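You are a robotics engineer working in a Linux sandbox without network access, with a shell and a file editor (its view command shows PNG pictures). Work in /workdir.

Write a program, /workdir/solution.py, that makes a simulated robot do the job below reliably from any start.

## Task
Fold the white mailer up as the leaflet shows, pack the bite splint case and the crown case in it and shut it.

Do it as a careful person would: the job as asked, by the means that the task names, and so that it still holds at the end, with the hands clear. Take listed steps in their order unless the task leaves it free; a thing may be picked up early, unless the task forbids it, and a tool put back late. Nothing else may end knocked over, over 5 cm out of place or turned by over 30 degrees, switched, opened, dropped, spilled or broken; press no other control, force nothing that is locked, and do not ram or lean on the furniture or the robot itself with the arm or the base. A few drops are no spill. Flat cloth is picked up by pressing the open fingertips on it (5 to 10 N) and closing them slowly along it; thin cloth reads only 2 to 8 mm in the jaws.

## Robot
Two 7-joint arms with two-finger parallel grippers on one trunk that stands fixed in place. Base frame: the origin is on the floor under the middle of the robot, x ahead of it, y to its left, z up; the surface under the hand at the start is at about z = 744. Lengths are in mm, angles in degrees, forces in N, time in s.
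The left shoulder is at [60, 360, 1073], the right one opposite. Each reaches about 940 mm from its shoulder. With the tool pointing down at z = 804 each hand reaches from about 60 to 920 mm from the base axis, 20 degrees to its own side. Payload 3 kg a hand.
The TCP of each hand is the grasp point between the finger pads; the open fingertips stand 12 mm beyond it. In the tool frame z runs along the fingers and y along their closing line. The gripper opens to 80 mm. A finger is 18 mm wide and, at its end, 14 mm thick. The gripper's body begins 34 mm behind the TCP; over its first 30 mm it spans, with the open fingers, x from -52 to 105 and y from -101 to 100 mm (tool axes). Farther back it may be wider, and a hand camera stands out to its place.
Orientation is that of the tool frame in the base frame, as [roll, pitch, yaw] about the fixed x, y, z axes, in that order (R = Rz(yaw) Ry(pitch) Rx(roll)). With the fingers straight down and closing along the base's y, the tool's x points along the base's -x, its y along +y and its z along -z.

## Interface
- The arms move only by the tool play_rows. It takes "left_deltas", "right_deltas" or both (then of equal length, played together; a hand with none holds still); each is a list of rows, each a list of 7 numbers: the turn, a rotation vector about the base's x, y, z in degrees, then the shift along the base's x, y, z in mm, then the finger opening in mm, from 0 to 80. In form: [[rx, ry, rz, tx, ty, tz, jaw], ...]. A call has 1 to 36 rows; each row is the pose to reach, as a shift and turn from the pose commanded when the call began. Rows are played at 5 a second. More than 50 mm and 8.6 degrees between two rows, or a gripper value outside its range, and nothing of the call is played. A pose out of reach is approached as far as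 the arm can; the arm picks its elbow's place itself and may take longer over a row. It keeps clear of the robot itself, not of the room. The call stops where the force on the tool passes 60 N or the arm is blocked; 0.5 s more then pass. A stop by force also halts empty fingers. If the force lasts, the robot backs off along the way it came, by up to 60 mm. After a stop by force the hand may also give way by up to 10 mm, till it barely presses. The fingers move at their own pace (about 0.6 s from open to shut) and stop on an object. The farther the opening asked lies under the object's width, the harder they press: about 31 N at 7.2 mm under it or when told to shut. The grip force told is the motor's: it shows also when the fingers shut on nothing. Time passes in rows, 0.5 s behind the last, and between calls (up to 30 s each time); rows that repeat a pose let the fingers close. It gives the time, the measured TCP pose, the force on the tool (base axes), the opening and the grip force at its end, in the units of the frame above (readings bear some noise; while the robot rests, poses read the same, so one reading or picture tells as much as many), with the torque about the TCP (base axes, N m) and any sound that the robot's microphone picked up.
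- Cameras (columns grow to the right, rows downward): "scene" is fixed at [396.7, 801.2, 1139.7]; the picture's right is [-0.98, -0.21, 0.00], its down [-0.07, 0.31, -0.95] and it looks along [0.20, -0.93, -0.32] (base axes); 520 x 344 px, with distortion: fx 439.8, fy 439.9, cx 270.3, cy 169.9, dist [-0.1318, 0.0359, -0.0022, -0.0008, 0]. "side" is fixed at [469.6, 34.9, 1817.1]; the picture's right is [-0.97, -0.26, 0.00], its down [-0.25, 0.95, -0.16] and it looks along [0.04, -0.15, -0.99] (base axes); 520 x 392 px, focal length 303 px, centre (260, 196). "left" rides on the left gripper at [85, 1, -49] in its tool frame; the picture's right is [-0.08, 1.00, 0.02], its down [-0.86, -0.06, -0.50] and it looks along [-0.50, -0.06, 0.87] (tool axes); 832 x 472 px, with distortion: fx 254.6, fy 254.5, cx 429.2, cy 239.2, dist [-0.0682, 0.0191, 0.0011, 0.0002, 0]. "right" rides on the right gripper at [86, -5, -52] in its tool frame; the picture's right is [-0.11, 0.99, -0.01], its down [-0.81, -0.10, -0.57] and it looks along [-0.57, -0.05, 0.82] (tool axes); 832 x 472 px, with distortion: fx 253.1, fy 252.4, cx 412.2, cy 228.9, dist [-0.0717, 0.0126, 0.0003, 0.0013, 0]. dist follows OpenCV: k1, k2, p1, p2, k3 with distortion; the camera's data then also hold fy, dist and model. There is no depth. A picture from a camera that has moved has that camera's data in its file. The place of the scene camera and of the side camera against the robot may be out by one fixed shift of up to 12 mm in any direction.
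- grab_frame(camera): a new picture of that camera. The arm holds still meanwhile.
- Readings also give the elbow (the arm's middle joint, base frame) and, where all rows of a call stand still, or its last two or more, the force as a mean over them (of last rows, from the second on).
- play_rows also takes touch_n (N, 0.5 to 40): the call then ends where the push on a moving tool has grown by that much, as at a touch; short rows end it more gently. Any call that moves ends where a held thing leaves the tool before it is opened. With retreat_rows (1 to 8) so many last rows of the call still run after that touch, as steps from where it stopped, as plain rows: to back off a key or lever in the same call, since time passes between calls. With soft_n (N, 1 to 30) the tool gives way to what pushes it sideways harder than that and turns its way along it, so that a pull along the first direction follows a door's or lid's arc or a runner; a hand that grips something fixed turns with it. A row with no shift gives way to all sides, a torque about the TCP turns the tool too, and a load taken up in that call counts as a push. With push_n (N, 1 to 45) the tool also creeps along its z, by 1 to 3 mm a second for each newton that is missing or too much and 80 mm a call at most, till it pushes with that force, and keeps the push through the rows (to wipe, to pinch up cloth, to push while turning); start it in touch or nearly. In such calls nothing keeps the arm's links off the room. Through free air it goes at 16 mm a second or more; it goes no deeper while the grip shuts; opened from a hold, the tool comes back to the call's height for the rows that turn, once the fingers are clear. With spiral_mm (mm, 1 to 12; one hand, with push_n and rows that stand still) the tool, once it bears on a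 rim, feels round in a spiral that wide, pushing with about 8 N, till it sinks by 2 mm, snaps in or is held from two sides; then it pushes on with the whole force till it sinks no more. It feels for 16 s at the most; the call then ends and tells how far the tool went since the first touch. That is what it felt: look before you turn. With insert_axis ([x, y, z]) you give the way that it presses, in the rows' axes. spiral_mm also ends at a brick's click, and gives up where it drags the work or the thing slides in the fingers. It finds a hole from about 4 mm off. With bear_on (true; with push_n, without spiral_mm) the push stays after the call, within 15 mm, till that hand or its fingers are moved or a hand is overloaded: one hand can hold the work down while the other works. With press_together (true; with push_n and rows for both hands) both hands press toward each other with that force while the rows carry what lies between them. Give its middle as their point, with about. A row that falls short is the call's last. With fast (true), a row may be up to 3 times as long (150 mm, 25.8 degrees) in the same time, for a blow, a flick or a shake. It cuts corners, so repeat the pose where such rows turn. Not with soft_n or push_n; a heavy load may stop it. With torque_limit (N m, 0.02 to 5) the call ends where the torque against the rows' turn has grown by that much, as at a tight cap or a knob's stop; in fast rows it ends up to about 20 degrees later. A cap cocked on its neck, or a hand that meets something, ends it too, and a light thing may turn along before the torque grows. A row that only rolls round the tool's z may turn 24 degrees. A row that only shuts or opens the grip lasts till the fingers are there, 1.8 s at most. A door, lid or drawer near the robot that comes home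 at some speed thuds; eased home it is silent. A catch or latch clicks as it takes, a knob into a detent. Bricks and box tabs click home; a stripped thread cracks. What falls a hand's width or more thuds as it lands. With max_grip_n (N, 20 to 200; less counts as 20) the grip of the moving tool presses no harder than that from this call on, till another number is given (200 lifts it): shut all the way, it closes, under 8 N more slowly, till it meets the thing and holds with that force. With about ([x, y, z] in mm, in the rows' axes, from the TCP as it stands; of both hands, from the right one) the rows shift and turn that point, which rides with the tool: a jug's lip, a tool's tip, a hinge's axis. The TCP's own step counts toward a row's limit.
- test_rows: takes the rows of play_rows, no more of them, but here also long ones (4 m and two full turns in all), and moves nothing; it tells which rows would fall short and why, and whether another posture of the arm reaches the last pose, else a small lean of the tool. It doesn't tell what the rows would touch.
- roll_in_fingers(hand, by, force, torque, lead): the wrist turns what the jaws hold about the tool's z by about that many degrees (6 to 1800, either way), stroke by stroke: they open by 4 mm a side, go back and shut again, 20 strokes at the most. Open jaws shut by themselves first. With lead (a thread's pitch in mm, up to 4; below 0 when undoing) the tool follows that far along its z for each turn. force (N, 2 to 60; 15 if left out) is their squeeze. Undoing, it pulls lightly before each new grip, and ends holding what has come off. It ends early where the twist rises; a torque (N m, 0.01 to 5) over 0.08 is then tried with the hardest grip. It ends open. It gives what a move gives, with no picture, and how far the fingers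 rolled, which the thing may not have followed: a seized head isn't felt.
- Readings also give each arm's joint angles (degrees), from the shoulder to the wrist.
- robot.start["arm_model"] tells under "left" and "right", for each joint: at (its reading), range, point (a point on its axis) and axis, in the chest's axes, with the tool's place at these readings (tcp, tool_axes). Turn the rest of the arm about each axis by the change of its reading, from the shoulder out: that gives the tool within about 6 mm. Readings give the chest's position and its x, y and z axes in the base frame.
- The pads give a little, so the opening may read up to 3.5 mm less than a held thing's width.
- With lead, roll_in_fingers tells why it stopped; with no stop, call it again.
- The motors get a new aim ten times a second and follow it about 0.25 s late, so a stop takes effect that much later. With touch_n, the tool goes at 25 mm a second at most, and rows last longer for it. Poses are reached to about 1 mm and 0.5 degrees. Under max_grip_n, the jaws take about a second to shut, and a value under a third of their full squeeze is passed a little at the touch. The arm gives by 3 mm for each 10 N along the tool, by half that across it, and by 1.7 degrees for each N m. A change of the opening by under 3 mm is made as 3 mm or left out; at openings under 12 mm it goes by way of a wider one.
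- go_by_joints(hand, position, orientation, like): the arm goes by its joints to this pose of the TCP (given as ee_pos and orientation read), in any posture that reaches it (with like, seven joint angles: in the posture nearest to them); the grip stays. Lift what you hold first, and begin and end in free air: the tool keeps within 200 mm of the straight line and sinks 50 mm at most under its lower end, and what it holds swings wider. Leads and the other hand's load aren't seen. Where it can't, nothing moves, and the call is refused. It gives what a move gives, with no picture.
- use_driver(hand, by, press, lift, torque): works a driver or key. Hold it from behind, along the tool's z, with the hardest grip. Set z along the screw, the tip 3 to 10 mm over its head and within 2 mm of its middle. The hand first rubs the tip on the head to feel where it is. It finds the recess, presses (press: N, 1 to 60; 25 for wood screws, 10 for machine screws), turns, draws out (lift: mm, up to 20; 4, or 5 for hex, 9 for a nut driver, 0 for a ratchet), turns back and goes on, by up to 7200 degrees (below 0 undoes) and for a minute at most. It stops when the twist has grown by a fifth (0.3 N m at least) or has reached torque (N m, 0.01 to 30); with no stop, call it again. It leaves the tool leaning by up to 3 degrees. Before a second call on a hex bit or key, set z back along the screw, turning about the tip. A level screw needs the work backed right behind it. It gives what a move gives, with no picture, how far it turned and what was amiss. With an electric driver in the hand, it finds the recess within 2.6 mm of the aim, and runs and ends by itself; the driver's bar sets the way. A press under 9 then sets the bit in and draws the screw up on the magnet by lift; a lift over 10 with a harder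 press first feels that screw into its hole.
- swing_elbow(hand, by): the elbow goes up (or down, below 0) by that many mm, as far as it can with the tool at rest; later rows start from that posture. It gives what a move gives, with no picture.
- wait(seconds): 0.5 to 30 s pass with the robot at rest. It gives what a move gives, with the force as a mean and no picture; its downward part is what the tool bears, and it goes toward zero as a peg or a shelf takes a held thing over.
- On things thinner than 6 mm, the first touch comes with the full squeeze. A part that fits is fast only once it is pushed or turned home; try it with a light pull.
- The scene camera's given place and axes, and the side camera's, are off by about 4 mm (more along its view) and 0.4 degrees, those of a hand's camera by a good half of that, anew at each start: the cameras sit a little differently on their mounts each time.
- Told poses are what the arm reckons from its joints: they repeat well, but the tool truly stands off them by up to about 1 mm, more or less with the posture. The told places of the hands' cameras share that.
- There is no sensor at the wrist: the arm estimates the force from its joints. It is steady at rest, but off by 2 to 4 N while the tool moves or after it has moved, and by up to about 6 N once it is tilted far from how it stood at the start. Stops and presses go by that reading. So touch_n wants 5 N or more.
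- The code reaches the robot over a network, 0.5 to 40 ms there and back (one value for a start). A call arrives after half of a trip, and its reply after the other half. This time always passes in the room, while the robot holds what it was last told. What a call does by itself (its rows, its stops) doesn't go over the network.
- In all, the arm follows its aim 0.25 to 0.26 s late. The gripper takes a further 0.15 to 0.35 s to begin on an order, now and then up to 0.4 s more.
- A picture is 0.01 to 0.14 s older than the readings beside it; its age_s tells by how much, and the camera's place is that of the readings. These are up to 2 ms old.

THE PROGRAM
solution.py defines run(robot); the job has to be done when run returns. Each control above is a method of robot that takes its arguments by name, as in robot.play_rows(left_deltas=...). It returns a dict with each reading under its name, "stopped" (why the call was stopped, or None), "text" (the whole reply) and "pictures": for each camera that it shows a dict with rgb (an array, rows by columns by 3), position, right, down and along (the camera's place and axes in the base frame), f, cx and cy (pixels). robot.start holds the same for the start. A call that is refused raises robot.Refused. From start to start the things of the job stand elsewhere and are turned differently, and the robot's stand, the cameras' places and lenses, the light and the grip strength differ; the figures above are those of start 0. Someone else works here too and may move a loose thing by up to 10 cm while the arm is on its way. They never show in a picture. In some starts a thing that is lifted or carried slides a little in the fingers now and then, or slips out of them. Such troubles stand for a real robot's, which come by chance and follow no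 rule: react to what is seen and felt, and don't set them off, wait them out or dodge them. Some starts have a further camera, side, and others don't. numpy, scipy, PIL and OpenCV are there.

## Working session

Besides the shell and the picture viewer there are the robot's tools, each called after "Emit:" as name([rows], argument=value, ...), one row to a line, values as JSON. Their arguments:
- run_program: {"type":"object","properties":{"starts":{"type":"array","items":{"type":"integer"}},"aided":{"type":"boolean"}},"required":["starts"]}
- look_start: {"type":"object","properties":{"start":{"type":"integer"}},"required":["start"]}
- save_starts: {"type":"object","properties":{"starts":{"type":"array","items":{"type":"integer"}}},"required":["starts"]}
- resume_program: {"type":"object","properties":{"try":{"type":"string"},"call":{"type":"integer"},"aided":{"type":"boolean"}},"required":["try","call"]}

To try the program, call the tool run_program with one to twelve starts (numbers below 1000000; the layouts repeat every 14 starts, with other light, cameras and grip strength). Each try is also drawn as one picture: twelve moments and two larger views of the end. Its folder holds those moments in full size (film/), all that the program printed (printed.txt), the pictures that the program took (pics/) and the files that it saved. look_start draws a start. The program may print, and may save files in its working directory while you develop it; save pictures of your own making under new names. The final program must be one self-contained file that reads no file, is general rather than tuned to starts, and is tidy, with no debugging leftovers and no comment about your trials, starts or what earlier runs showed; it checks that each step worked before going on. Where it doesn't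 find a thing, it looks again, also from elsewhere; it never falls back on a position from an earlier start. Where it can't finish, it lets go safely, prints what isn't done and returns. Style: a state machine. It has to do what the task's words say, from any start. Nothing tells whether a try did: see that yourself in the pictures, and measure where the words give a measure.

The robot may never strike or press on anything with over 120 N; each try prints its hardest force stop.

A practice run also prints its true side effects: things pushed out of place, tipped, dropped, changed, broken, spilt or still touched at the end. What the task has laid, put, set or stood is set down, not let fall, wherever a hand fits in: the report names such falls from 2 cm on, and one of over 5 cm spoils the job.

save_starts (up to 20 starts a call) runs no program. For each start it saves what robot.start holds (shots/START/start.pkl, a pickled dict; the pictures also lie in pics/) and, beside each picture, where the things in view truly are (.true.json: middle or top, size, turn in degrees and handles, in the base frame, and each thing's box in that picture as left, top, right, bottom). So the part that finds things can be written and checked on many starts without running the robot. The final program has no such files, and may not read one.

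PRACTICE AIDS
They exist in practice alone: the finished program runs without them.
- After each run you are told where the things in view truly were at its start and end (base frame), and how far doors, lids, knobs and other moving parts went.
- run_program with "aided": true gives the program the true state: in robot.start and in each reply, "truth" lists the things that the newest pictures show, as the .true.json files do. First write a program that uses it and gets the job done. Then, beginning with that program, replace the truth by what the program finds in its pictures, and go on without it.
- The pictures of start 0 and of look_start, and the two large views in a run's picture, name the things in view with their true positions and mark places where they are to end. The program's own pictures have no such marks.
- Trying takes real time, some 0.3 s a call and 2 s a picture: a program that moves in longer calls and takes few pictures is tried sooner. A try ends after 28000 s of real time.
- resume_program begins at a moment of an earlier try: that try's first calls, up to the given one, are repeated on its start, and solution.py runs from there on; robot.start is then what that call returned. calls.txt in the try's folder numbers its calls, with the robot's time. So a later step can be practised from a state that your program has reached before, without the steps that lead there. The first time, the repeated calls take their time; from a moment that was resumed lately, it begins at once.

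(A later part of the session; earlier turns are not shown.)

Emit:
run_program(starts=[50,56,57,58,59,60,61,62], aided=true)

```text
start 50: the program ran to its end; ended at 1155 s after 517 calls; force stops 0; side effects: none; picture: runs/078_start50/film.png
truly, at the start (base frame, mm): white mailer middle [643.0, -117.0, 741.0], turned 159.0 degrees; bite splint case middle [570.0, 128.0, 749.0], turned 145.0 degrees; white mailer inside top [642.0, -121.0, 742.0], turned 159.0 degrees; crown case middle [468.0, -472.0, 748.0], turned -74.0 degrees; white mailer tuck flap middle [551.0, -357.0, 741.0], turned to -0.0 degrees (shut 90.0, open 0.0); white mailer lid middle [581.0, -280.0, 741.0], turned to -0.0 degrees (shut 90.0, open 0.0); white mailer right front ear middle [572.0, 3.0, 741.0], turned to -0.0 degrees (shut 90.0, open 0.0); white mailer right inner wall middle [467.0, -49.0, 741.0], turned to -0.0 degrees (shut 90.0, open 0.0); white mailer right wall top middle [499.0, -61.0, 741.0], turned to -0.0 degrees (shut 90.0, open 0.0); white mailer right lid wing middle [487.0, -244.0, 741.0], turned to 0.0 degrees (shut 90.0, open 0.0); white mailer left lid wing middle [674.0, -316.0, 741.0], turned to 0.0 degrees (shut 90.0, open 0.0); white mailer right outer wall middle [531.0, -74.0, 741.0], turned to -0.0 degrees (shut 90.0, open 0.0); white mailer back wall middle [612.0, -199.0, 741.0], turned to -0.0 degrees (shut 90.0, open 0.0); white mailer front wall middle [675.0, -35.0, 741.0], turned to 0.0 degrees (shut 90.0, open 0.0); white mailer right back ear middle [510.0, -158.0, 741.0], turned to 0.0 degrees (shut 90.0, open 0.0); white mailer left back ear middle [715.0, -238.0, 741.0], turned to 0.0 degrees (shut 90.0, open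 0.0)
truly, at the end (base frame, mm): white mailer middle [561.0, -57.0, 741.0], turned -90.0 degrees; bite splint case middle [561.0, -25.0, 752.0], turned -180.0 degrees; crown case middle [557.0, -80.0, 751.0], turned -90.0 degrees; white mailer right wall top middle [561.0, -142.0, 804.0], turned to 93.3 degrees (shut 90.0, open 0.0); white mailer left wall top middle [560.0, 28.0, 804.0], turned to 88.5 degrees (shut 90.0, open 0.0); white mailer right front ear middle [529.0, -142.0, 771.0], turned to 89.5 degrees (shut 90.0, open 0.0); white mailer left front ear middle [529.0, 28.0, 771.0], turned to 89.5 degrees (shut 90.0, open 0.0); white mailer right outer wall middle [561.0, -146.0, 773.0], turned to 89.6 degrees (shut 90.0, open 0.0); white mailer right lid wing middle [562.0, -132.0, 778.0], turned to 95.8 degrees (shut 90.0, open 0.0); white mailer left outer wall middle [560.0, 31.0, 773.0], turned to 89.6 degrees (shut 90.0, open 0.0); white mailer left lid wing middle [562.0, 18.0, 778.0], turned to 95.4 degrees (shut 90.0, open 0.0); white mailer right inner wall middle [561.0, -138.0, 773.0], turned to 86.0 degrees (shut 90.0, open 0.0); white mailer left inner wall middle [560.0, 24.0, 773.0], turned to 90.8 degrees (shut 90.0, open 0.0); white mailer right back ear middle [592.0, -142.0, 771.0], turned to 89.5 degrees (shut 90.0, open 0.0); white mailer left back ear middle [591.0, 28.0, 771.0], turned to 89.5 degrees (shut 90.0, open 0.0); white mailer lid middle [561.0, -57.0, 802.0], turned to 91.5 degrees (shut 90.0, open 0.0)
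truly, parts that move: white mailer tuck flap turns from 90 (shut) to 0 (open) degrees: -0 at the start, -0.1 to 115.4 on the way, 88.1 at the end; white mailer lid turns from 90 (shut) to 0 (open) degrees: -0 at the start, -2 to 91.5 on the way, 91.5 at the end; white mailer right front ear turns from 90 (shut) to 0 (open) degrees: -0 at the start, -0 to 158.3 on the way, 89.5 at the end; white mailer right inner wall turns from 90 (shut) to 0 (open) degrees: -0 at the start, -0 to 138 on the way, 86 at the end; white mailer right wall top turns from 90 (shut) to 0 (open) degrees: -0 at the start, -0 to 94.4 on the way, 93.3 at the end; white mailer right lid wing turns from 90 (shut) to 0 (open) degrees: 0 at the start, -0.2 to 161.1 on the way, 95.8 at the end; white mailer left lid wing turns from 90 (shut) to 0 (open) degrees: 0 at the start, 0 to 160.7 on the way, 95.4 at the end; white mailer right outer wall turns from 90 (shut) to 0 (open) degrees: -0 at the start, -0 to 90.5 on the way, 89.6 at the end

start 56: the program ran to its end; ended at 1052 s after 457 calls; force stops 1, the hardest at 60 N; side effects: none; picture: runs/078_start56/film.png
truly, at the start (base frame, mm): white mailer middle [651.0, -110.0, 746.0], turned -149.0 degrees; bite splint case middle [441.0, -341.0, 754.0], turned 135.0 degrees; white mailer inside top [653.0, -113.0, 747.0], turned -149.0 degrees; crown case middle [644.0, 259.0, 753.0], turned 161.0 degrees; white mailer right lid wing middle [655.0, -312.0, 746.0], turned to 0.0 degrees (shut 90.0, open 0.0); white mailer left front ear middle [700.0, 21.0, 746.0], turned to -0.0 degrees (shut 90.0, open 0.0); white mailer right back ear middle [601.0, -241.0, 746.0], turned to 0.0 degrees (shut 90.0,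 open 0.0); white mailer front wall middle [605.0, -35.0, 746.0], turned to 0.0 degrees (shut 90.0, open 0.0); white mailer right inner wall middle [489.0, -208.0, 746.0], turned to 0.0 degrees (shut 90.0, open 0.0); white mailer right wall top middle [518.0, -190.0, 746.0], turned to 0.0 degrees (shut 90.0, open 0.0); white mailer left wall top middle [783.0, -30.0, 746.0], turned to 0.0 degrees (shut 90.0, open 0.0); white mailer left outer wall middle [753.0, -48.0, 746.0], turned to -0.0 degrees (shut 90.0, open 0.0); white mailer left inner wall middle [812.0, -12.0, 746.0], turned to 0.0 degrees (shut 90.0, open 0.0); white mailer right outer wall middle [548.0, -172.0, 746.0], turned to -0.0 degrees (shut 90.0, open 0.0); white mailer lid middle [741.0, -259.0, 746.0], turned to -0.0 degrees (shut 90.0, open 0.0); white mailer tuck flap middle [784.0, -330.0, 746.0], turned to -0.0 degrees (shut 90.0, open 0.0)
truly, at the end (base frame, mm): white mailer middle [569.0, -25.0, 746.0], turned -91.0 degrees; bite splint case middle [568.0, -62.0, 757.0], turned 179.0 degrees; white mailer inside top [573.0, -25.0, 747.0], turned -91.0 degrees; crown case middle [567.0, -1.0, 756.0], turned 179.0 degrees; white mailer right wall top middle [568.0, -110.0, 809.0], turned to 91.2 degrees (shut 90.0, open 0.0); white mailer left wall top middle [570.0, 61.0, 809.0], turned to 91.7 degrees (shut 90.0, open 0.0); white mailer right front ear middle [537.0, -109.0, 776.0], turned to 89.9 degrees (shut 90.0, open 0.0); white mailer left front ear middle [538.0, 61.0, 776.0], turned to 89.5 degrees (shut 90.0, open 0.0); white mailer right outer wall middle [568.0, -113.0, 777.0], turned to 89.6 degrees (shut 90.0, open 0.0); white mailer right lid wing middle [570.0, -99.0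, 783.0], turned to 95.5 degrees (shut 90.0, open 0.0); white mailer left outer wall middle [570.0, 64.0, 777.0], turned to 89.6 degrees (shut 90.0, open 0.0); white mailer left lid wing middle [571.0, 51.0, 783.0], turned to 94.5 degrees (shut 90.0, open 0.0); white mailer right inner wall middle [568.0, -106.0, 778.0], turned to 88.1 degrees (shut 90.0, open 0.0); white mailer left inner wall middle [570.0, 57.0, 778.0], turned to 87.6 degrees (shut 90.0, open 0.0); white mailer right back ear middle [599.0, -110.0, 775.0], turned to 90.0 degrees (shut 90.0, open 0.0); white mailer left back ear middle [601.0, 60.0, 775.0], turned to 89.5 degrees (shut 90.0, open 0.0)
truly, parts that move: white mailer right lid wing turns from 90 (shut) to 0 (open) degrees: 0 at the start, 0 to 160.8 on the way, 95.5 at the end; white mailer left front ear turns from 90 (shut) to 0 (open) degrees: -0 at the start, -0 to 158.9 on the way, 89.5 at the end; white mailer right back ear turns from 90 (shut) to 0 (open) degrees: 0 at the start, 0 to 159.3 on the way, 90 at the end; white mailer front wall turns from 90 (shut) to 0 (open) degrees: 0 at the start, 0 to 92.4 on the way, 89.4 at the end; white mailer right inner wall turns from 90 (shut) to 0 (open) degrees: 0 at the start, 0 to 111 on the way, 88.1 at the end; white mailer right wall top turns from 90 (shut) to 0 (open) degrees: 0 at the start, 0 to 92.5 on the way, 91.2 at the end; white mailer left wall top turns from 90 (shut) to 0 (open) degrees: 0 at the start, -0.4 to 94 on the way, 91.7 at the end; white mailer left outer wall turns from 90 (shut) to 0 (open) degrees: -0 at the start, -2 to 90.5 on the way, 89.6 at the end

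start 57: the program ran to its end; ended at 1093 s after 474 calls; force stops 0; side effects: none; picture: runs/078_start57/film.png
truly, at the start (base frame, mm): white mailer middle [748.0, 207.0, 740.0], turned 61.0 degrees; bite splint case middle [794.0, -170.0, 750.0], turned -13.0 degrees; white mailer inside top [745.0, 209.0, 742.0], turned 61.0 degrees; crown case middle [567.0, 441.0, 748.0], turned -112.0 degrees; white mailer tuck flap middle [524.0, 333.0, 740.0], turned to -0.0 degrees (shut 90.0, open 0.0); white mailer right lid wing middle [645.0, 380.0, 740.0], turned to 0.0 degrees (shut 90.0, open 0.0); white mailer lid middle [596.0, 292.0, 740.0], turned to -0.0 degrees (shut 90.0, open 0.0); white mailer right back ear middle [727.0, 345.0, 740.0], turned to 0.0 degrees (shut 90.0, open 0.0); white mailer back wall middle [671.0, 250.0, 740.0], turned to -0.0 degrees (shut 90.0, open 0.0); white mailer left lid wing middle [547.0, 205.0, 740.0], turned to 0.0 degrees (shut 90.0, open 0.0); white mailer left back ear middle [619.0, 153.0, 740.0], turned to 0.0 degrees (shut 90.0, open 0.0); white mailer right outer wall middle [807.0, 311.0, 740.0], turned to -0.0 degrees (shut 90.0, open 0.0); white mailer right wall top middle [824.0, 342.0, 740.0], turned to 0.0 degrees (shut 90.0, open 0.0); white mailer right inner wall middle [841.0, 371.0, 740.0], turned to 0.0 degrees (shut 90.0, open 0.0)
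truly, at the end (base frame, mm): white mailer middle [561.0, 27.0, 740.0], turned -92.0 degrees; bite splint case middle [556.0, -10.0, 753.0], turned -3.0 degrees; white mailer inside top [565.0, 27.0, 742.0], turned -92.0 degrees; crown case middle [558.0, 53.0, 751.0], turned -92.0 degrees; white mailer left wall top middle [564.0, 112.0, 803.0], turned to 92.6 degrees (shut 90.0, open 0.0); white mailer right wall top middle [558.0, -58.0, 803.0], turned to 91.8 degrees (shut 90.0, open 0.0); white mailer left front ear middle [533.0, 113.0, 771.0], turned to 89.5 degrees (shut 90.0, open 0.0); white mailer right front ear middle [527.0, -57.0, 771.0], turned to 89.5 degrees (shut 90.0, open 0.0); white mailer left outer wall middle [564.0, 116.0, 772.0], turned to 89.6 degrees (shut 90.0, open 0.0); white mailer left lid wing middle [565.0, 102.0, 778.0], turned to 95.1 degrees (shut 90.0, open 0.0); white mailer right outer wall middle [558.0, -61.0, 772.0], turned to 89.6 degrees (shut 90.0, open 0.0); white mailer right lid wing middle [560.0, -47.0, 778.0], turned to 97.1 degrees (shut 90.0, open 0.0); white mailer left inner wall middle [564.0, 108.0, 772.0], turned to 86.7 degrees (shut 90.0, open 0.0); white mailer right inner wall middle [558.0, -54.0, 772.0], turned to 87.5 degrees (shut 90.0, open 0.0); white mailer left back ear middle [595.0, 111.0, 770.0], turned to 89.5 degrees (shut 90.0, open 0.0); white mailer right back ear middle [589.0, -59.0, 770.0], turned to 89.5 degrees (shut 90.0, open 0.0)
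truly, parts that move: white mailer tuck flap turns from 90 (shut) to 0 (open) degrees: -0 at the start, -0 to 114.5 on the way, 88.1 at the end; white mailer right lid wing turns from 90 (shut) to 0 (open) degrees: 0 at the start, 0 to 163.4 on the way, 97.1 at the end; white mailer lid turns from 90 (shut) to 0 (open) degrees: -0 at the start, -2.1 to 91.5 on the way, 91.5 at the end; white mailer right back ear turns from 90 (shut) to 0 (open) degrees: 0 at the start, 0 to 158.5 on the way, 89.5 at the end; white mailer back wall turns from 90 (shut) to 0 (open) degrees: -0 at the start, -0 to 91.2 on the way, 90.8 at the end; white mailer left lid wing turns from 90 (shut) to 0 (open) degrees: 0 at the start, -0.7 to 166.1 on the way, 95.1 at the end; white mailer left back ear turns from 90 (shut) to 0 (open) degrees: 0 at the start, 0 to 160.3 on the way, 89.5 at the end; white mailer right outer wall turns from 90 (shut) to 0 (open) degrees: -0 at the start, -0 to 90.5 on the way, 89.6 at the end

start 58: the program ran to its end; ended at 1060 s after 474 calls; force stops 1, the hardest at 60 N; side effects: none; picture: runs/078_start58/film.png
truly, at the start (base frame, mm): white mailer middle [590.0, -103.0, 739.0], turned -119.0 degrees; bite splint case middle [600.0, -359.0, 747.0], turned 145.0 degrees; white mailer inside top [594.0, -105.0, 740.0], turned -119.0 degrees; crown case middle [640.0, 294.0, 746.0], turned 180.0 degrees; white mailer left inner wall middle [683.0, 62.0, 739.0], turned to 0.0 degrees (shut 90.0, open 0.0); white mailer right inner wall middle [497.0, -268.0, 739.0], turned to 0.0 degrees (shut 90.0, open 0.0); white mailer right wall top middle [514.0, -238.0, 739.0], turned to 0.0 degrees (shut 90.0, open 0.0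); white mailer left wall top middle [666.0, 32.0, 739.0], turned to 0.0 degrees (shut 90.0, open 0.0); white mailer right outer wall middle [531.0, -207.0, 739.0], turned to -0.0 degrees (shut 90.0, open 0.0); white mailer left front ear middle [569.0, 35.0, 739.0], turned to -0.0 degrees (shut 90.0, open 0.0); white mailer right front ear middle [461.0, -156.0, 739.0], turned to -0.0 degrees (shut 90.0, open 0.0); white mailer right back ear middle [611.0, -241.0, 739.0], turned to 0.0 degrees (shut 90.0, open 0.0); white mailer left outer wall middle [649.0, 2.0, 739.0], turned to -0.0 degrees (shut 90.0, open 0.0); white mailer front wall middle [514.0, -60.0, 739.0], turned to 0.0 degrees (shut 90.0, open 0.0); white mailer right lid wing middle [693.0, -276.0, 739.0], turned to 0.0 degrees (shut 90.0, open 0.0); white mailer left back ear middle [720.0, -50.0, 739.0], turned to 0.0 degrees (shut 90.0, open 0.0)
truly, at the end (base frame, mm): white mailer middle [562.0, 2.0, 739.0], turned -91.0 degrees; bite splint case middle [562.0, -34.0, 750.0], turned 178.0 degrees; white mailer inside top [566.0, 2.0, 740.0], turned -91.0 degrees; crown case middle [560.0, 27.0, 749.0], turned 179.0 degrees; white mailer left wall top middle [564.0, 87.0, 802.0], turned to 90.4 degrees (shut 90.0, open 0.0); white mailer right wall top middle [561.0, -83.0, 801.0], turned to 92.7 degrees (shut 90.0, open 0.0); white mailer left front ear middle [532.0, 87.0, 769.0], turned to 89.5 degrees (shut 90.0, open 0.0); white mailer right front ear middle [529.0, -83.0, 769.0], turned to 89.5 degrees (shut 90.0, open 0.0); white mailer left outer wall middle [564.0, 90.0, 770.0], turned to 89.6 degrees (shut 90.0, open 0.0); white mailer right outer wall middle [561.0, -87.0, 770.0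], turned to 89.6 degrees (shut 90.0, open 0.0); white mailer left lid wing middle [565.0, 77.0, 776.0], turned to 93.2 degrees (shut 90.0, open 0.0); white mailer right lid wing middle [562.0, -74.0, 776.0], turned to 94.0 degrees (shut 90.0, open 0.0); white mailer left inner wall middle [564.0, 83.0, 771.0], turned to 89.0 degrees (shut 90.0, open 0.0); white mailer right inner wall middle [561.0, -80.0, 770.0], turned to 86.7 degrees (shut 90.0, open 0.0); white mailer right back ear middle [592.0, -84.0, 768.0], turned to 89.5 degrees (shut 90.0, open 0.0); white mailer left back ear middle [595.0, 86.0, 768.0], turned to 89.5 degrees (shut 90.0, open 0.0)
truly, parts that move: white mailer left inner wall turns from 90 (shut) to 0 (open) degrees: 0 at the start, 0 to 127.4 on the way, 89 at the end; white mailer right inner wall turns from 90 (shut) to 0 (open) degrees: 0 at the start, 0 to 137.1 on the way, 86.7 at the end; white mailer right wall top turns from 90 (shut) to 0 (open) degrees: 0 at the start, -0.4 to 93.8 on the way, 92.7 at the end; white mailer left wall top turns from 90 (shut) to 0 (open) degrees: 0 at the start, 0 to 91.8 on the way, 90.4 at the end; white mailer right outer wall turns from 90 (shut) to 0 (open) degrees: -0 at the start, -1.4 to 90.5 on the way, 89.6 at the end; white mailer left front ear turns from 90 (shut) to 0 (open) degrees: -0 at the start, -0 to 158.4 on the way, 89.5 at the end; white mailer right front ear turns from 90 (shut) to 0 (open) degrees: -0 at the start, -0 to 158.4 on the way, 89.5 at the end; white mailer right back ear turns from 90 (shut) to 0 (open) degrees: 0 at the start, 0 to 159.5 on the way, 89.5 at the end

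start 59: the program ran to its end; ended at 1081 s after 470 calls; force stops 0; side effects: none; picture: runs/078_start59/film.png
truly, at the start (base frame, mm): white mailer middle [579.0, 277.0, 737.0], turned -147.0 degrees; bite splint case middle [619.0, 537.0, 745.0], turned -104.0 degrees; white mailer inside top [581.0, 274.0, 738.0], turned -147.0 degrees; crown case middle [827.0, -56.0, 744.0], turned -171.0 degrees; white mailer front wall middle [531.0, 351.0, 737.0], turned to 0.0 degrees (shut 90.0, open 0.0); white mailer left front ear middle [624.0, 409.0, 737.0], turned to -0.0 degrees (shut 90.0, open 0.0); white mailer right front ear middle [439.0, 291.0, 737.0], turned to -0.0 degrees (shut 90.0, open 0.0); white mailer left outer wall middle [680.0, 342.0, 737.0], turned to -0.0 degrees (shut 90.0, open 0.0); white mailer right outer wall middle [478.0, 212.0, 737.0], turned to -0.0 degrees (shut 90.0, open 0.0); white mailer left wall top middle [709.0, 361.0, 737.0], turned to 0.0 degrees (shut 90.0, open 0.0); white mailer right wall top middle [448.0, 193.0, 737.0], turned to -0.0 degrees (shut 90.0, open 0.0); white mailer left inner wall middle [738.0, 379.0, 737.0], turned to 0.0 degrees (shut 90.0, open 0.0); white mailer right inner wall middle [419.0, 175.0, 737.0], turned to -0.0 degrees (shut 90.0, open 0.0); white mailer back wall middle [626.0, 203.0, 737.0], turned to -0.0 degrees (shut 90.0, open 0.0); white mailer left back ear middle [718.0, 264.0, 737.0], turned to 0.0 degrees (shut 90.0, open 0.0); steriliser box middle [518.0, 888.0, 768.0], turned 1.0 degrees
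truly, at the end (base frame, mm): white mailer middle [572.0, 25.0, 737.0], turned -89.0 degrees; bite splint case middle [571.0, 60.0, 748.0], turned -179.0 degrees; white mailer inside top [576.0, 25.0, 738.0], turned -89.0 degrees; crown case middle [569.0, -2.0, 747.0], turned -178.0 degrees; white mailer left wall top middle [570.0, 110.0, 800.0], turned to 88.5 degrees (shut 90.0, open 0.0); white mailer right wall top middle [574.0, -60.0, 800.0], turned to 90.3 degrees (shut 90.0, open 0.0); white mailer left front ear middle [538.0, 109.0, 767.0], turned to 89.5 degrees (shut 90.0, open 0.0); white mailer right front ear middle [542.0, -61.0, 767.0], turned to 89.5 degrees (shut 90.0, open 0.0); white mailer left outer wall middle [569.0, 113.0, 768.0], turned to 89.6 degrees (shut 90.0, open 0.0); white mailer left lid wing middle [571.0, 100.0, 774.0], turned to 95.8 degrees (shut 90.0, open 0.0); white mailer right outer wall middle [574.0, -64.0, 768.0], turned to 89.6 degrees (shut 90.0, open 0.0); white mailer right lid wing middle [574.0, -50.0, 774.0], turned to 94.3 degrees (shut 90.0, open 0.0); white mailer left inner wall middle [570.0, 106.0, 769.0], turned to 90.9 degrees (shut 90.0, open 0.0); white mailer right inner wall middle [573.0, -56.0, 769.0], turned to 89.0 degrees (shut 90.0, open 0.0); white mailer left back ear middle [600.0, 111.0, 766.0], turned to 89.5 degrees (shut 90.0, open 0.0); white mailer right back ear middle [604.0, -59.0, 766.0], turned to 89.6 degrees (shut 90.0, open 0.0)
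truly, parts that move: white mailer front wall turns from 90 (shut) to 0 (open) degrees: 0 at the start, 0 to 92.4 on the way, 89.4 at the end; white mailer left front ear turns from 90 (shut) to 0 (open) degrees: -0 at the start, -0 to 161.7 on the way, 89.5 at the end; white mailer right front ear turns from 90 (shut) to 0 (open) degrees: -0 at the start, -0 to 158.8 on the way, 89.5 at the end; white mailer left outer wall turns from 90 (shut) to 0 (open) degrees: -0 at the start, -0.1 to 90.4 on the way, 89.6 at the end; white mailer right outer wall turns from 90 (shut) to 0 (open) degrees: -0 at the start, -1.7 to 90.5 on the way, 89.6 at the end; white mailer left wall top turns from 90 (shut) to 0 (open) degrees: 0 at the start, 0 to 89.8 on the way, 88.5 at the end; white mailer right wall top turns from 90 (shut) to 0 (open) degrees: -0 at the start, -0.4 to 91.4 on the way, 90.3 at the end; white mailer left inner wall turns from 90 (shut) to 0 (open) degrees: 0 at the start, 0 to 110 on the way, 90.9 at the end

start 60: the program ran to its end; ended at 1093 s after 491 calls; force stops 1, the hardest at 60 N; side effects: none; picture: runs/078_start60/film.png
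truly, at the start (base frame, mm): white mailer middle [570.0, -102.0, 732.0], turned -109.0 degrees; bite splint case middle [614.0, 276.0, 741.0], turned 77.0 degrees; white mailer inside top [573.0, -103.0, 734.0], turned -109.0 degrees; crown case middle [672.0, -383.0, 740.0], turned 116.0 degrees; white mailer left inner wall middle [632.0, 76.0, 732.0], turned to 0.0 degrees (shut 90.0, open 0.0); white mailer left wall top middle [621.0, 44.0, 732.0], turned to 0.0 degrees (shut 90.0, open 0.0); white mailer left outer wall middle [609.0, 11.0, 732.0], turned to -0.0 degrees (shut 90.0, open 0.0); white mailer left back ear middle [688.0, -27.0, 732.0], turned to 0.0 degrees (shut 90.0, open 0.0); white mailer left front ear middle [524.0, 30.0, 732.0], turned to -0.0 degrees (shut 90.0, open 0.0); white mailer left lid wing middle [768.0, -65.0, 732.0], turned to 0.0 degrees (shut 90.0, open 0.0); white mailer back wall middle [653.0, -131.0, 732.0], turned to -0.0 degrees (shut 90.0, open 0.0); mailer leaflet middle [987.0, -32.0, 864.0], turned -98.0 degrees; white mailer front wall middle [487.0, -73.0, 732.0], turned to 0.0 degrees (shut 90.0, open 0.0); white mailer lid middle [734.0, -160.0, 732.0], turned to -0.0 degrees (shut 90.0, open 0.0); white mailer tuck flap middle [812.0, -187.0, 732.0], turned to -0.0 degrees (shut 90.0, open 0.0)
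truly, at the end (base frame, mm): white mailer middle [571.0, 22.0, 732.0], turned -87.0 degrees; bite splint case middle [570.0, 57.0, 744.0], turned 3.0 degrees; white mailer inside top [575.0, 23.0, 734.0], turned -87.0 degrees; crown case middle [569.0, -1.0, 743.0], turned 94.0 degrees; white mailer right wall top middle [576.0, -63.0, 795.0], turned to 93.7 degrees (shut 90.0, open 0.0); white mailer left wall top middle [566.0, 107.0, 795.0], turned to 91.1 degrees (shut 90.0, open 0.0); white mailer right front ear middle [544.0, -65.0, 763.0], turned to 89.5 degrees (shut 90.0, open 0.0); white mailer left front ear middle [534.0, 105.0, 763.0], turned to 89.5 degrees (shut 90.0, open 0.0); white mailer right lid wing middle [576.0, -54.0, 770.0], turned to 90.6 degrees (shut 90.0, open 0.0); white mailer right outer wall middle [576.0, -66.0, 764.0], turned to 89.6 degrees (shut 90.0, open 0.0); white mailer left outer wall middle [566.0, 111.0, 764.0], turned to 89.6 degrees (shut 90.0, open 0.0); white mailer left lid wing middle [568.0, 98.0, 770.0], turned to 94.0 degrees (shut 90.0, open 0.0); white mailer right inner wall middle [575.0, -59.0, 764.0], turned to 85.6 degrees (shut 90.0, open 0.0); white mailer left inner wall middle [566.0, 104.0, 764.0], turned to 88.3 degrees (shut 90.0, open 0.0); white mailer right back ear middle [606.0, -61.0, 762.0], turned to 89.5 degrees (shut 90.0, open 0.0); white mailer left back ear middle [597.0, 109.0, 762.0], turned to 89.5 degrees (shut 90.0, open 0.0)
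truly, parts that move: white mailer left inner wall turns from 90 (shut) to 0 (open) degrees: 0 at the start, 0 to 112.1 on the way, 88.3 at the end; white mailer left wall top turns from 90 (shut) to 0 (open) degrees: 0 at the start, 0 to 92.4 on the way, 91.1 at the end; white mailer left outer wall turns from 90 (shut) to 0 (open) degrees: -0 at the start, -0 to 90.5 on the way, 89.6 at the end; white mailer left back ear turns from 90 (shut) to 0 (open) degrees: 0 at the start, 0 to 160.3 on the way, 89.5 at the end; white mailer left front ear turns from 90 (shut) to 0 (open) degrees: -0 at the start, -0 to 161.7 on the way, 89.5 at the end; white mailer left lid wing turns from 90 (shut) to 0 (open) degrees: 0 at the start, 0 to 158.5 on the way, 94 at the end; white mailer back wall turns from 90 (shut) to 0 (open) degrees: -0 at the start, -0 to 91.2 on the way, 91 at the end; white mailer front wall turns from 90 (shut) to 0 (open) degrees: 0 at the start, 0 to 92.4 on the way, 89.4 at the end

start 61: the program ran to its end; ended at 3033 s after 1114 calls; force stops 0; side effects: none; picture: runs/078_start61/film.png
truly, at the start (base frame, mm): white mailer middle [614.0, 45.0, 750.0], turned -156.0 degrees; bite splint case middle [566.0, -357.0, 759.0], turned 80.0 degrees; white mailer inside top [615.0, 42.0, 752.0], turned -156.0 degrees; crown case middle [642.0, 340.0, 758.0], turned -21.0 degrees; white mailer right lid wing middle [594.0, -155.0, 750.0], turned to 0.0 degrees (shut 90.0, open 0.0); white mailer right back ear middle [549.0, -79.0, 750.0], turned to 0.0 degrees (shut 90.0, open 0.0); white mailer left front ear middle [679.0, 169.0, 750.0], turned to -0.0 degrees (shut 90.0, open 0.0); white mailer front wall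 middle [578.0, 125.0, 750.0], turned to 0.0 degrees (shut 90.0, open 0.0); white mailer tuck flap middle [719.0, -189.0, 750.0], turned to -0.0 degrees (shut 90.0, open 0.0); white mailer lid middle [686.0, -114.0, 750.0], turned to -0.0 degrees (shut 90.0, open 0.0); white mailer back wall middle [650.0, -35.0, 750.0], turned to -0.0 degrees (shut 90.0, open 0.0); white mailer right inner wall middle [441.0, -32.0, 750.0], turned to -0.0 degrees (shut 90.0, open 0.0); white mailer right wall top middle [473.0, -18.0, 750.0], turned to -0.0 degrees (shut 90.0, open 0.0); white mailer right outer wall middle [504.0, -4.0, 750.0], turned to -0.0 degrees (shut 90.0, open 0.0); white mailer right front ear middle [478.0, 79.0, 750.0], turned to -0.0 degrees (shut 90.0, open 0.0); white mailer left outer wall middle [723.0, 95.0, 750.0], turned to -0.0 degrees (shut 90.0, open 0.0)
truly, at the end (base frame, mm): white mailer middle [520.0, 34.0, 750.0], turned -74.0 degrees; bite splint case middle [566.0, -357.0, 759.0], turned 80.0 degrees; white mailer inside top [524.0, 35.0, 752.0], turned -74.0 degrees; crown case middle [642.0, 340.0, 758.0], turned -21.0 degrees; white mailer right front ear middle [492.0, -69.0, 789.0], turned to 75.1 degrees (shut 90.0, open 0.0); white mailer left front ear middle [446.0, 101.0, 789.0], turned to 90.0 degrees (shut 90.0, open 0.0); white mailer left inner wall middle [483.0, 168.0, 780.0], turned to 87.0 degrees (shut 90.0, open 0.0); white mailer front wall middle [448.0, 14.0, 775.0], turned to 53.9 degrees (shut 90.0, open 0.0); white mailer right back ear middle [608.0, -37.0, 788.0], turned to 74.7 degrees (shut 90.0, open 0.0); white mailer left wall top middle [479.0, 182.0, 752.0], turned to 37.0 degrees (shut 90.0, open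 0.0); white mailer right outer wall middle [552.0, -82.0, 750.0], turned to 0.0 degrees (shut 90.0, open 0.0); white mailer right wall top middle [562.0, -116.0, 750.0], turned to 0.9 degrees (shut 90.0, open 0.0); white mailer left back ear middle [561.0, 130.0, 788.0], turned to 96.3 degrees (shut 90.0, open 0.0); white mailer left outer wall middle [488.0, 149.0, 750.0], turned to 0.1 degrees (shut 90.0, open 0.0); white mailer right inner wall middle [571.0, -149.0, 751.0], turned to 0.0 degrees (shut 90.0, open 0.0); white mailer right lid wing middle [693.0, -23.0, 821.0], turned to -0.4 degrees (shut 90.0, open 0.0)
truly, parts that move: white mailer right lid wing turns from 90 (shut) to 0 (open) degrees: 0 at the start, -0.6 to 0.1 on the way, -0.4 at the end; white mailer right back ear turns from 90 (shut) to 0 (open) degrees: 0 at the start, 0 to 158.3 on the way, 74.7 at the end; white mailer left front ear turns from 90 (shut) to 0 (open) degrees: -0 at the start, -0 to 160.4 on the way, 90 at the end; white mailer front wall turns from 90 (shut) to 0 (open) degrees: 0 at the start, 0 to 92.8 on the way, 53.9 at the end; white mailer tuck flap turns from 90 (shut) to 0 (open) degrees: -0 at the start, -0 to -0 on the way, -0 at the end; white mailer lid turns from 90 (shut) to 0 (open) degrees: -0 at the start, -11.7 to -0 on the way, -0.1 at the end; white mailer back wall turns from 90 (shut) to 0 (open) degrees: -0 at the start, -0 to 92.5 on the way, 37 at the end; white mailer right inner wall turns from 90 (shut) to 0 (open) degrees: -0 at the start, -0 to 0.5 on the way, 0 at the end

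start 62: the program ran to its end; ended at 1050 s after 463 calls; force stops 0; side effects: none; picture: runs/078_start62/film.png
truly, at the start (base frame, mm): white mailer middle [555.0, -98.0, 736.0], turned -128.0 degrees; bite splint case middle [805.0, 145.0, 745.0], turned 122.0 degrees; white mailer inside top [559.0, -101.0, 738.0], turned -128.0 degrees; crown case middle [419.0, -453.0, 744.0], turned -146.0 degrees; white mailer right lid wing middle [631.0, -285.0, 736.0], turned to 0.0 degrees (shut 90.0, open 0.0); white mailer right back ear middle [556.0, -238.0, 736.0], turned to 0.0 degrees (shut 90.0, open 0.0); white mailer right inner wall middle [439.0, -247.0, 736.0], turned to 0.0 degrees (shut 90.0, open 0.0); white mailer right wall top middle [460.0, -220.0, 736.0], turned to 0.0 degrees (shut 90.0, open 0.0); white mailer right outer wall middle [481.0, -192.0, 736.0], turned to -0.0 degrees (shut 90.0, open 0.0); white mailer lid middle [693.0, -206.0, 736.0], turned to -0.0 degrees (shut 90.0, open 0.0); white mailer back wall middle [625.0, -153.0, 736.0], turned to -0.0 degrees (shut 90.0, open 0.0); white mailer tuck flap middle [758.0, -257.0, 736.0], turned to -0.0 degrees (shut 90.0, open 0.0); white mailer left front ear middle [555.0, 42.0, 736.0], turned to -0.0 degrees (shut 90.0, open 0.0); white mailer left inner wall middle [672.0, 51.0, 736.0], turned to 0.0 degrees (shut 90.0, open 0.0); white mailer left wall top middle [651.0, 24.0, 736.0], turned to 0.0 degrees (shut 90.0, open 0.0); white mailer right front ear middle [419.0, -131.0, 736.0], turned to -0.0 degrees (shut 90.0, open 0.0)
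truly, at the end (base frame, mm): white mailer middle [562.0, -63.0, 736.0], turned -90.0 degrees; bite splint case middle [560.0, -27.0, 748.0], turned 180.0 degrees; white mailer inside top [566.0, -63.0, 738.0], turned -90.0 degrees; crown case middle [560.0, -88.0, 747.0], turned -90.0 degrees; white mailer left wall top middle [562.0, 22.0, 799.0], turned to 88.5 degrees (shut 90.0, open 0.0); white mailer right wall top middle [563.0, -148.0, 799.0], turned to 93.1 degrees (shut 90.0, open 0.0); white mailer left front ear middle [530.0, 22.0, 766.0], turned to 89.5 degrees (shut 90.0, open 0.0); white mailer right front ear middle [531.0, -148.0, 766.0], turned to 89.9 degrees (shut 90.0, open 0.0); white mailer left outer wall middle [562.0, 26.0, 768.0], turned to 89.6 degrees (shut 90.0, open 0.0); white mailer left lid wing middle [563.0, 12.0, 774.0], turned to 95.7 degrees (shut 90.0, open 0.0); white mailer right outer wall middle [563.0, -151.0, 768.0], turned to 89.6 degrees (shut 90.0, open 0.0); white mailer right lid wing middle [564.0, -137.0, 774.0], turned to 95.8 degrees (shut 90.0, open 0.0); white mailer left inner wall middle [562.0, 19.0, 768.0], turned to 90.8 degrees (shut 90.0, open 0.0); white mailer right inner wall middle [563.0, -144.0, 768.0], turned to 86.2 degrees (shut 90.0, open 0.0); white mailer left back ear middle [593.0, 22.0, 766.0], turned to 89.5 degrees (shut 90.0, open 0.0); white mailer right back ear middle [593.0, -148.0, 766.0], turned to 90.0 degrees (shut 90.0, open 0.0)
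truly, parts that move: white mailer right lid wing turns from 90 (shut) to 0 (open) degrees: 0 at the start, -0.5 to 161.3 on the way, 95.8 at the end; white mailer right back ear turns from 90 (shut) to 0 (open) degrees: 0 at the start, 0 to 159.3 on the way, 90 at the end; white mailer right inner wall turns from 90 (shut) to 0 (open) degrees: 0 at the start, 0 to 111.5 on the way, 86.2 at the end; white mailer right wall top turns from 90 (shut) to 0 (open) degrees: 0 at the start, 0 to 94.3 on the way, 93.1 at the end; white mailer right outer wall turns from 90 (shut) to 0 (open) degrees: -0 at the start, -0 to 90.5 on the way, 89.6 at the end; white mailer lid turns from 90 (shut) to 0 (open) degrees: -0 at the start, -4.5 to 91.5 on the way, 91.4 at the end; white mailer back wall turns from 90 (shut) to 0 (open) degrees: -0 at the start, -0.2 to 91.2 on the way, 90.9 at the end; white mailer tuck flap turns from 90 (shut) to 0 (open) degrees: -0 at the start, -0.4 to 112.5 on the way, 88.1 at the end
```

```bash
cd /workdir && ./lg 8 | sed -E 's/ \.[0-9]+(\/[A-Za-z]+=-?[0-9]+)*//g'
```

```text
#### 078_start62
 [sv 0] [sv 16] [cal 22] [ears 46] [FW 125] [BW 165] [R1 211] cc240
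  look 247 moved 0.5,2.6 0.9 L 615 @-4.8,1.2,-0.2 y-0.4 LFe=100 LBe=102 [R2 249] cc281 [pack 290]
  case crown err -13.6,-3.0 y-30 2.2,-18.3 [pack 310] [pack 332] [pack 356] [wing 363] [wing 383] [wing 405] [tuck 408] [shut 430] [inspect 456]
END t1050 Lw=96 Rw=96 Rt=93 Ri=86 bite  -36,-1,13 y-0 crown 25,-1,12 y-0
#### 078_start56
 [sv 0] [sv 16] [cal 22] [ears 46] [FW 123] [BW 159] [R1 205] cc237 [R2 246]
  NOTE 263 roll_over:1164 row 9 (right hand): limit at 60 N cc279 [pack 288] [pack 308] [pack 328] [pack 352] [wing 359] [wing 379] [wing 401] [tuck 404] [shut 426] [inspect 450]
END t1052 Lw=94 Rw=96 Lt=92 bite  37,-0,12 y-0 crown -24,-2,11 y-0
#### 078_start59
 [sv 0] [sv 21] [sv 37] [cal 43] [ears 67] [FW 144] [BW 180]
  look 209 moved -0.6,1.5 0.4 L 565 @0.3,-2.6,-0.3 y-1.2 F=53 B=24 [R1 226] cc250 [R2 259]
  look 262 moved 9.9,-2.8 -1.3 L 1335 @-1.5,-1.5,-0.3 y-0.1 HL281 cc292 [pack 301]
  case bite  err -5.3,-14.1 y3 -12.7,-1.1 [pack 321] [pack 341] [pack 365] [wing 372] [wing 392] [wing 412] [tuck 415] [shut 437] [inspect 463]
END t1081 Lw=96 Rw=94 bite  -36,-0,12 y-1 crown 26,-4,11 y0
#### 078_start58
 [sv 0] [sv 21] [sv 37] [cal 43] [ears 65] [FW 142] [BW 178]
  look 195 moved -1.5,1.5 1.7 L 485 @0.6,-2.8,-0.1 y-0.6 F=53 B=15 [R1 224] cc249 [R2 258]
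  NOTE 275 roll_over:1164 row 9 (left hand): limit at 60 N HL282 HL286 cc294 [pack 303] [pack 323] [pack 343] [pack 367] [wing 376] [wing 396] [wing 416] [tuck 419] [shut 441] [inspect 467]
END t1060 Lw=93 Rw=94 Rt=93 Ri=87 bite  35,1,12 y-1 crown -25,-3,11 y0
#### 078_start60
 [sv 0] [sv 21] [sv 37] [cal 43] [ears 63] [FW 138] [BW 178] [R1 224] HL239 cc250
  look 257 moved -0.1,3.6 -0.1 L 560 @4.9,-0.1,-1.2 y0.0 B=85 RFe=104 RBe=103 [R2 259]
  look 262 moved 8.0,-3.9 -0.3 L 1300 @-1.1,-0.2,-1.2 y-0.7
  NOTE 276 roll_over:1164 row 9 (left hand): limit at 60 N cc293 [pack 302]
  case crown None [pack 328] [pack 350]
  case crown None [pack 380] [wing 391] [wing 411] [wing 431] [tuck 436] [shut 458] [inspect 484]
END t1093 Lw=94 Rw=91 Rt=94 Ri=86 bite  -36,2,12 y-0 crown 22,-3,11 y1
#### 078_start57
 [sv 0] [sv 16] [sv 32] [cal 38] [ears 60] [FW 137] [BW 173] [R1 219] HL233 cc249 [R2 258] cc294 [pack 303] [pack 325] [pack 345]
  case crown err -8.8,-3.3 y42 2.0,-17.8 [pack 369] [wing 376] [wing 396] [wing 416] [tuck 421] [shut 443] [inspect 467]
END t1093 Lw=95 Rw=97 Lt=93 Li=87 Rt=92 bite  37,-4,14 y-1 crown -26,-5,12 y-0
#### 078_start50
 [sv 0] [sv 21] [sv 37] [sv 53] [cal 59] [ears 83] [FW 160] [BW 200] [R1 246] HL260 cc280 [R2 289] cc321 [pack 330]
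  case crown None [pack 358]
  case crown None [pack 384] [pack 410] [wing 417] [wing 437] [wing 457] [tuck 460] [shut 482] [inspect 510]
END t1155 Lw=95 Rw=96 Rt=93 Ri=86 bite  -32,1,12 y-0 crown 23,-3,11 y-0
#### 078_start61
 [sv 0] [sv 16] [cal 22] [ears 44] [FW 121] [BW 157] [R1 203]
  look 277 moved 16.7,-0.8 1.7 L 520 @0.9,0.4,-0.3 y0.7 F=93 B=85 LFe=70 RFe=123 RBe=117
  shape left outer wall sprung [2799, 2525, 2769] F=92 B=84 RFe=122 RBe=121
  look 416 moved 6.3,-4.1 1.5 L 385 @-7.4,1.2,-0.3 y0.2 B=36 RFe=119
  shape left outer wall sprung [2714, 2600, 2882] B=36 RFe=119
  look 483 moved -12.2,-6.9 2.9 L 445 @4.2,1.0,-0.3 y0.3 B=34 RFe=108
  shape left outer wall sprung [2772, 2589, 2793] B=34 RFe=108
roll first side: the front and back walls are not upright [BW 487]
  look 490 moved 6.6,-3.5 -0.3 L 640 @-1.5,-2.8,-0.3 y0.6 F=54 Lt=21 Li=87 [R1 511]
  shape left outer wall sprung [2461, 2407, 2591] F=92 B=92 lid=-2
  shape left outer wall sprung [2533, 2489, 2656] F=92 B=92
  shape left outer wall sprung [2539, 2511, 2679] F=92 B=92 RFe=84 RBe=82
  look 716 moved -10.6,-2.8 1.6 L 505 @-0.1,0.5,-0.3 y-0.5 F=92 B=92 RFe=69 RBe=63
  shape left outer wall sprung [2525, 2403, 2675] F=92 B=92 RFe=69 RBe=63
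  shape left outer wall sprung [2535, 2477, 2728] F=92 B=92 RFe=66 RBe=57
roll first side: the tabs of the left wall do not stay home [BW 787] [R1 811]
  look 815 moved -0.3,1.3 -0.7 L 505 @-1.3,0.2,0.7 y0.3 TILT1 F=92 B=92 RFe=73 RBe=74
  shape left outer wall sprung [2492, 2348, 2609] F=92 B=92 RFe=73 RBe=74
  look 882 moved -8.5,-1.8 1.7 L 475 @-0.0,1.4,-0.3 y-0.4 F=92 B=92 RFe=60 RBe=62
  shape left outer wall sprung [2518, 2407, 2662] F=92 B=92 RFe=60 RBe=62
  look 949 moved 0.8,-3.5 1.3 L 525 @-1.7,1.0,0.7 y0.4 TILT1 B=92 RFe=61 RBe=59
  look 1021 moved 0.1,-3.7 1.1 L 555 @-2.0,-0.4,4.7 y0.3 TILT3 B=85 RFe=65 RBe=55 Ro=3
  shape left outer wall sprung [2476, 2354, 2625] B=37 RFe=63 RBe=75 Li=87
roll first side: the front and back walls are not upright [BW 1099]
  look 1102 moved 0.0,0.0 0.0 L 520 @3.1,-3.5,-0.3 y0.2 F=54 RFe=75 RBe=75 Lt=37 Li=87
raise back wall: the mailer is not where it was [BW 1102]
  look 1105 moved 0.0,0.0 0.0 L 500 @3.1,-3.5,-0.3 y0.2 F=54 RFe=75 RBe=75 Lt=37 Li=87
raise back wall: the mailer is not where it was [BW 1105]
  look 1108 moved 0.0,0.0 0.0 L 515 @3.1,-3.5,-0.3 y0.2 F=54 RFe=75 RBe=75 Lt=37 Li=87
raise back wall: the mailer is not where it was [BW 1108]
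  look 1111 moved 0.0,0.0 0.0 L 510 @3.1,-3.5,-0.3 y0.2 F=54 RFe=75 RBe=75 Lt=37 Li=87
raise back wall: the mailer is not where it was [BW 1111]
  look 1114 moved 0.0,0.0 0.0 L 505 @3.1,-3.5,-0.3 y0.2 F=54 RFe=75 RBe=75 Lt=37 Li=87
raise back wall: the mailer is not where it was
Not done: the step 'raise back wall' and all that follows it. The mailer is not packed and shut.
END t3032 F=54 RFe=75 RBe=75 Lt=37 Li=87 bite  392,-66,10 y-26 crown -258,197,9 y-37
```

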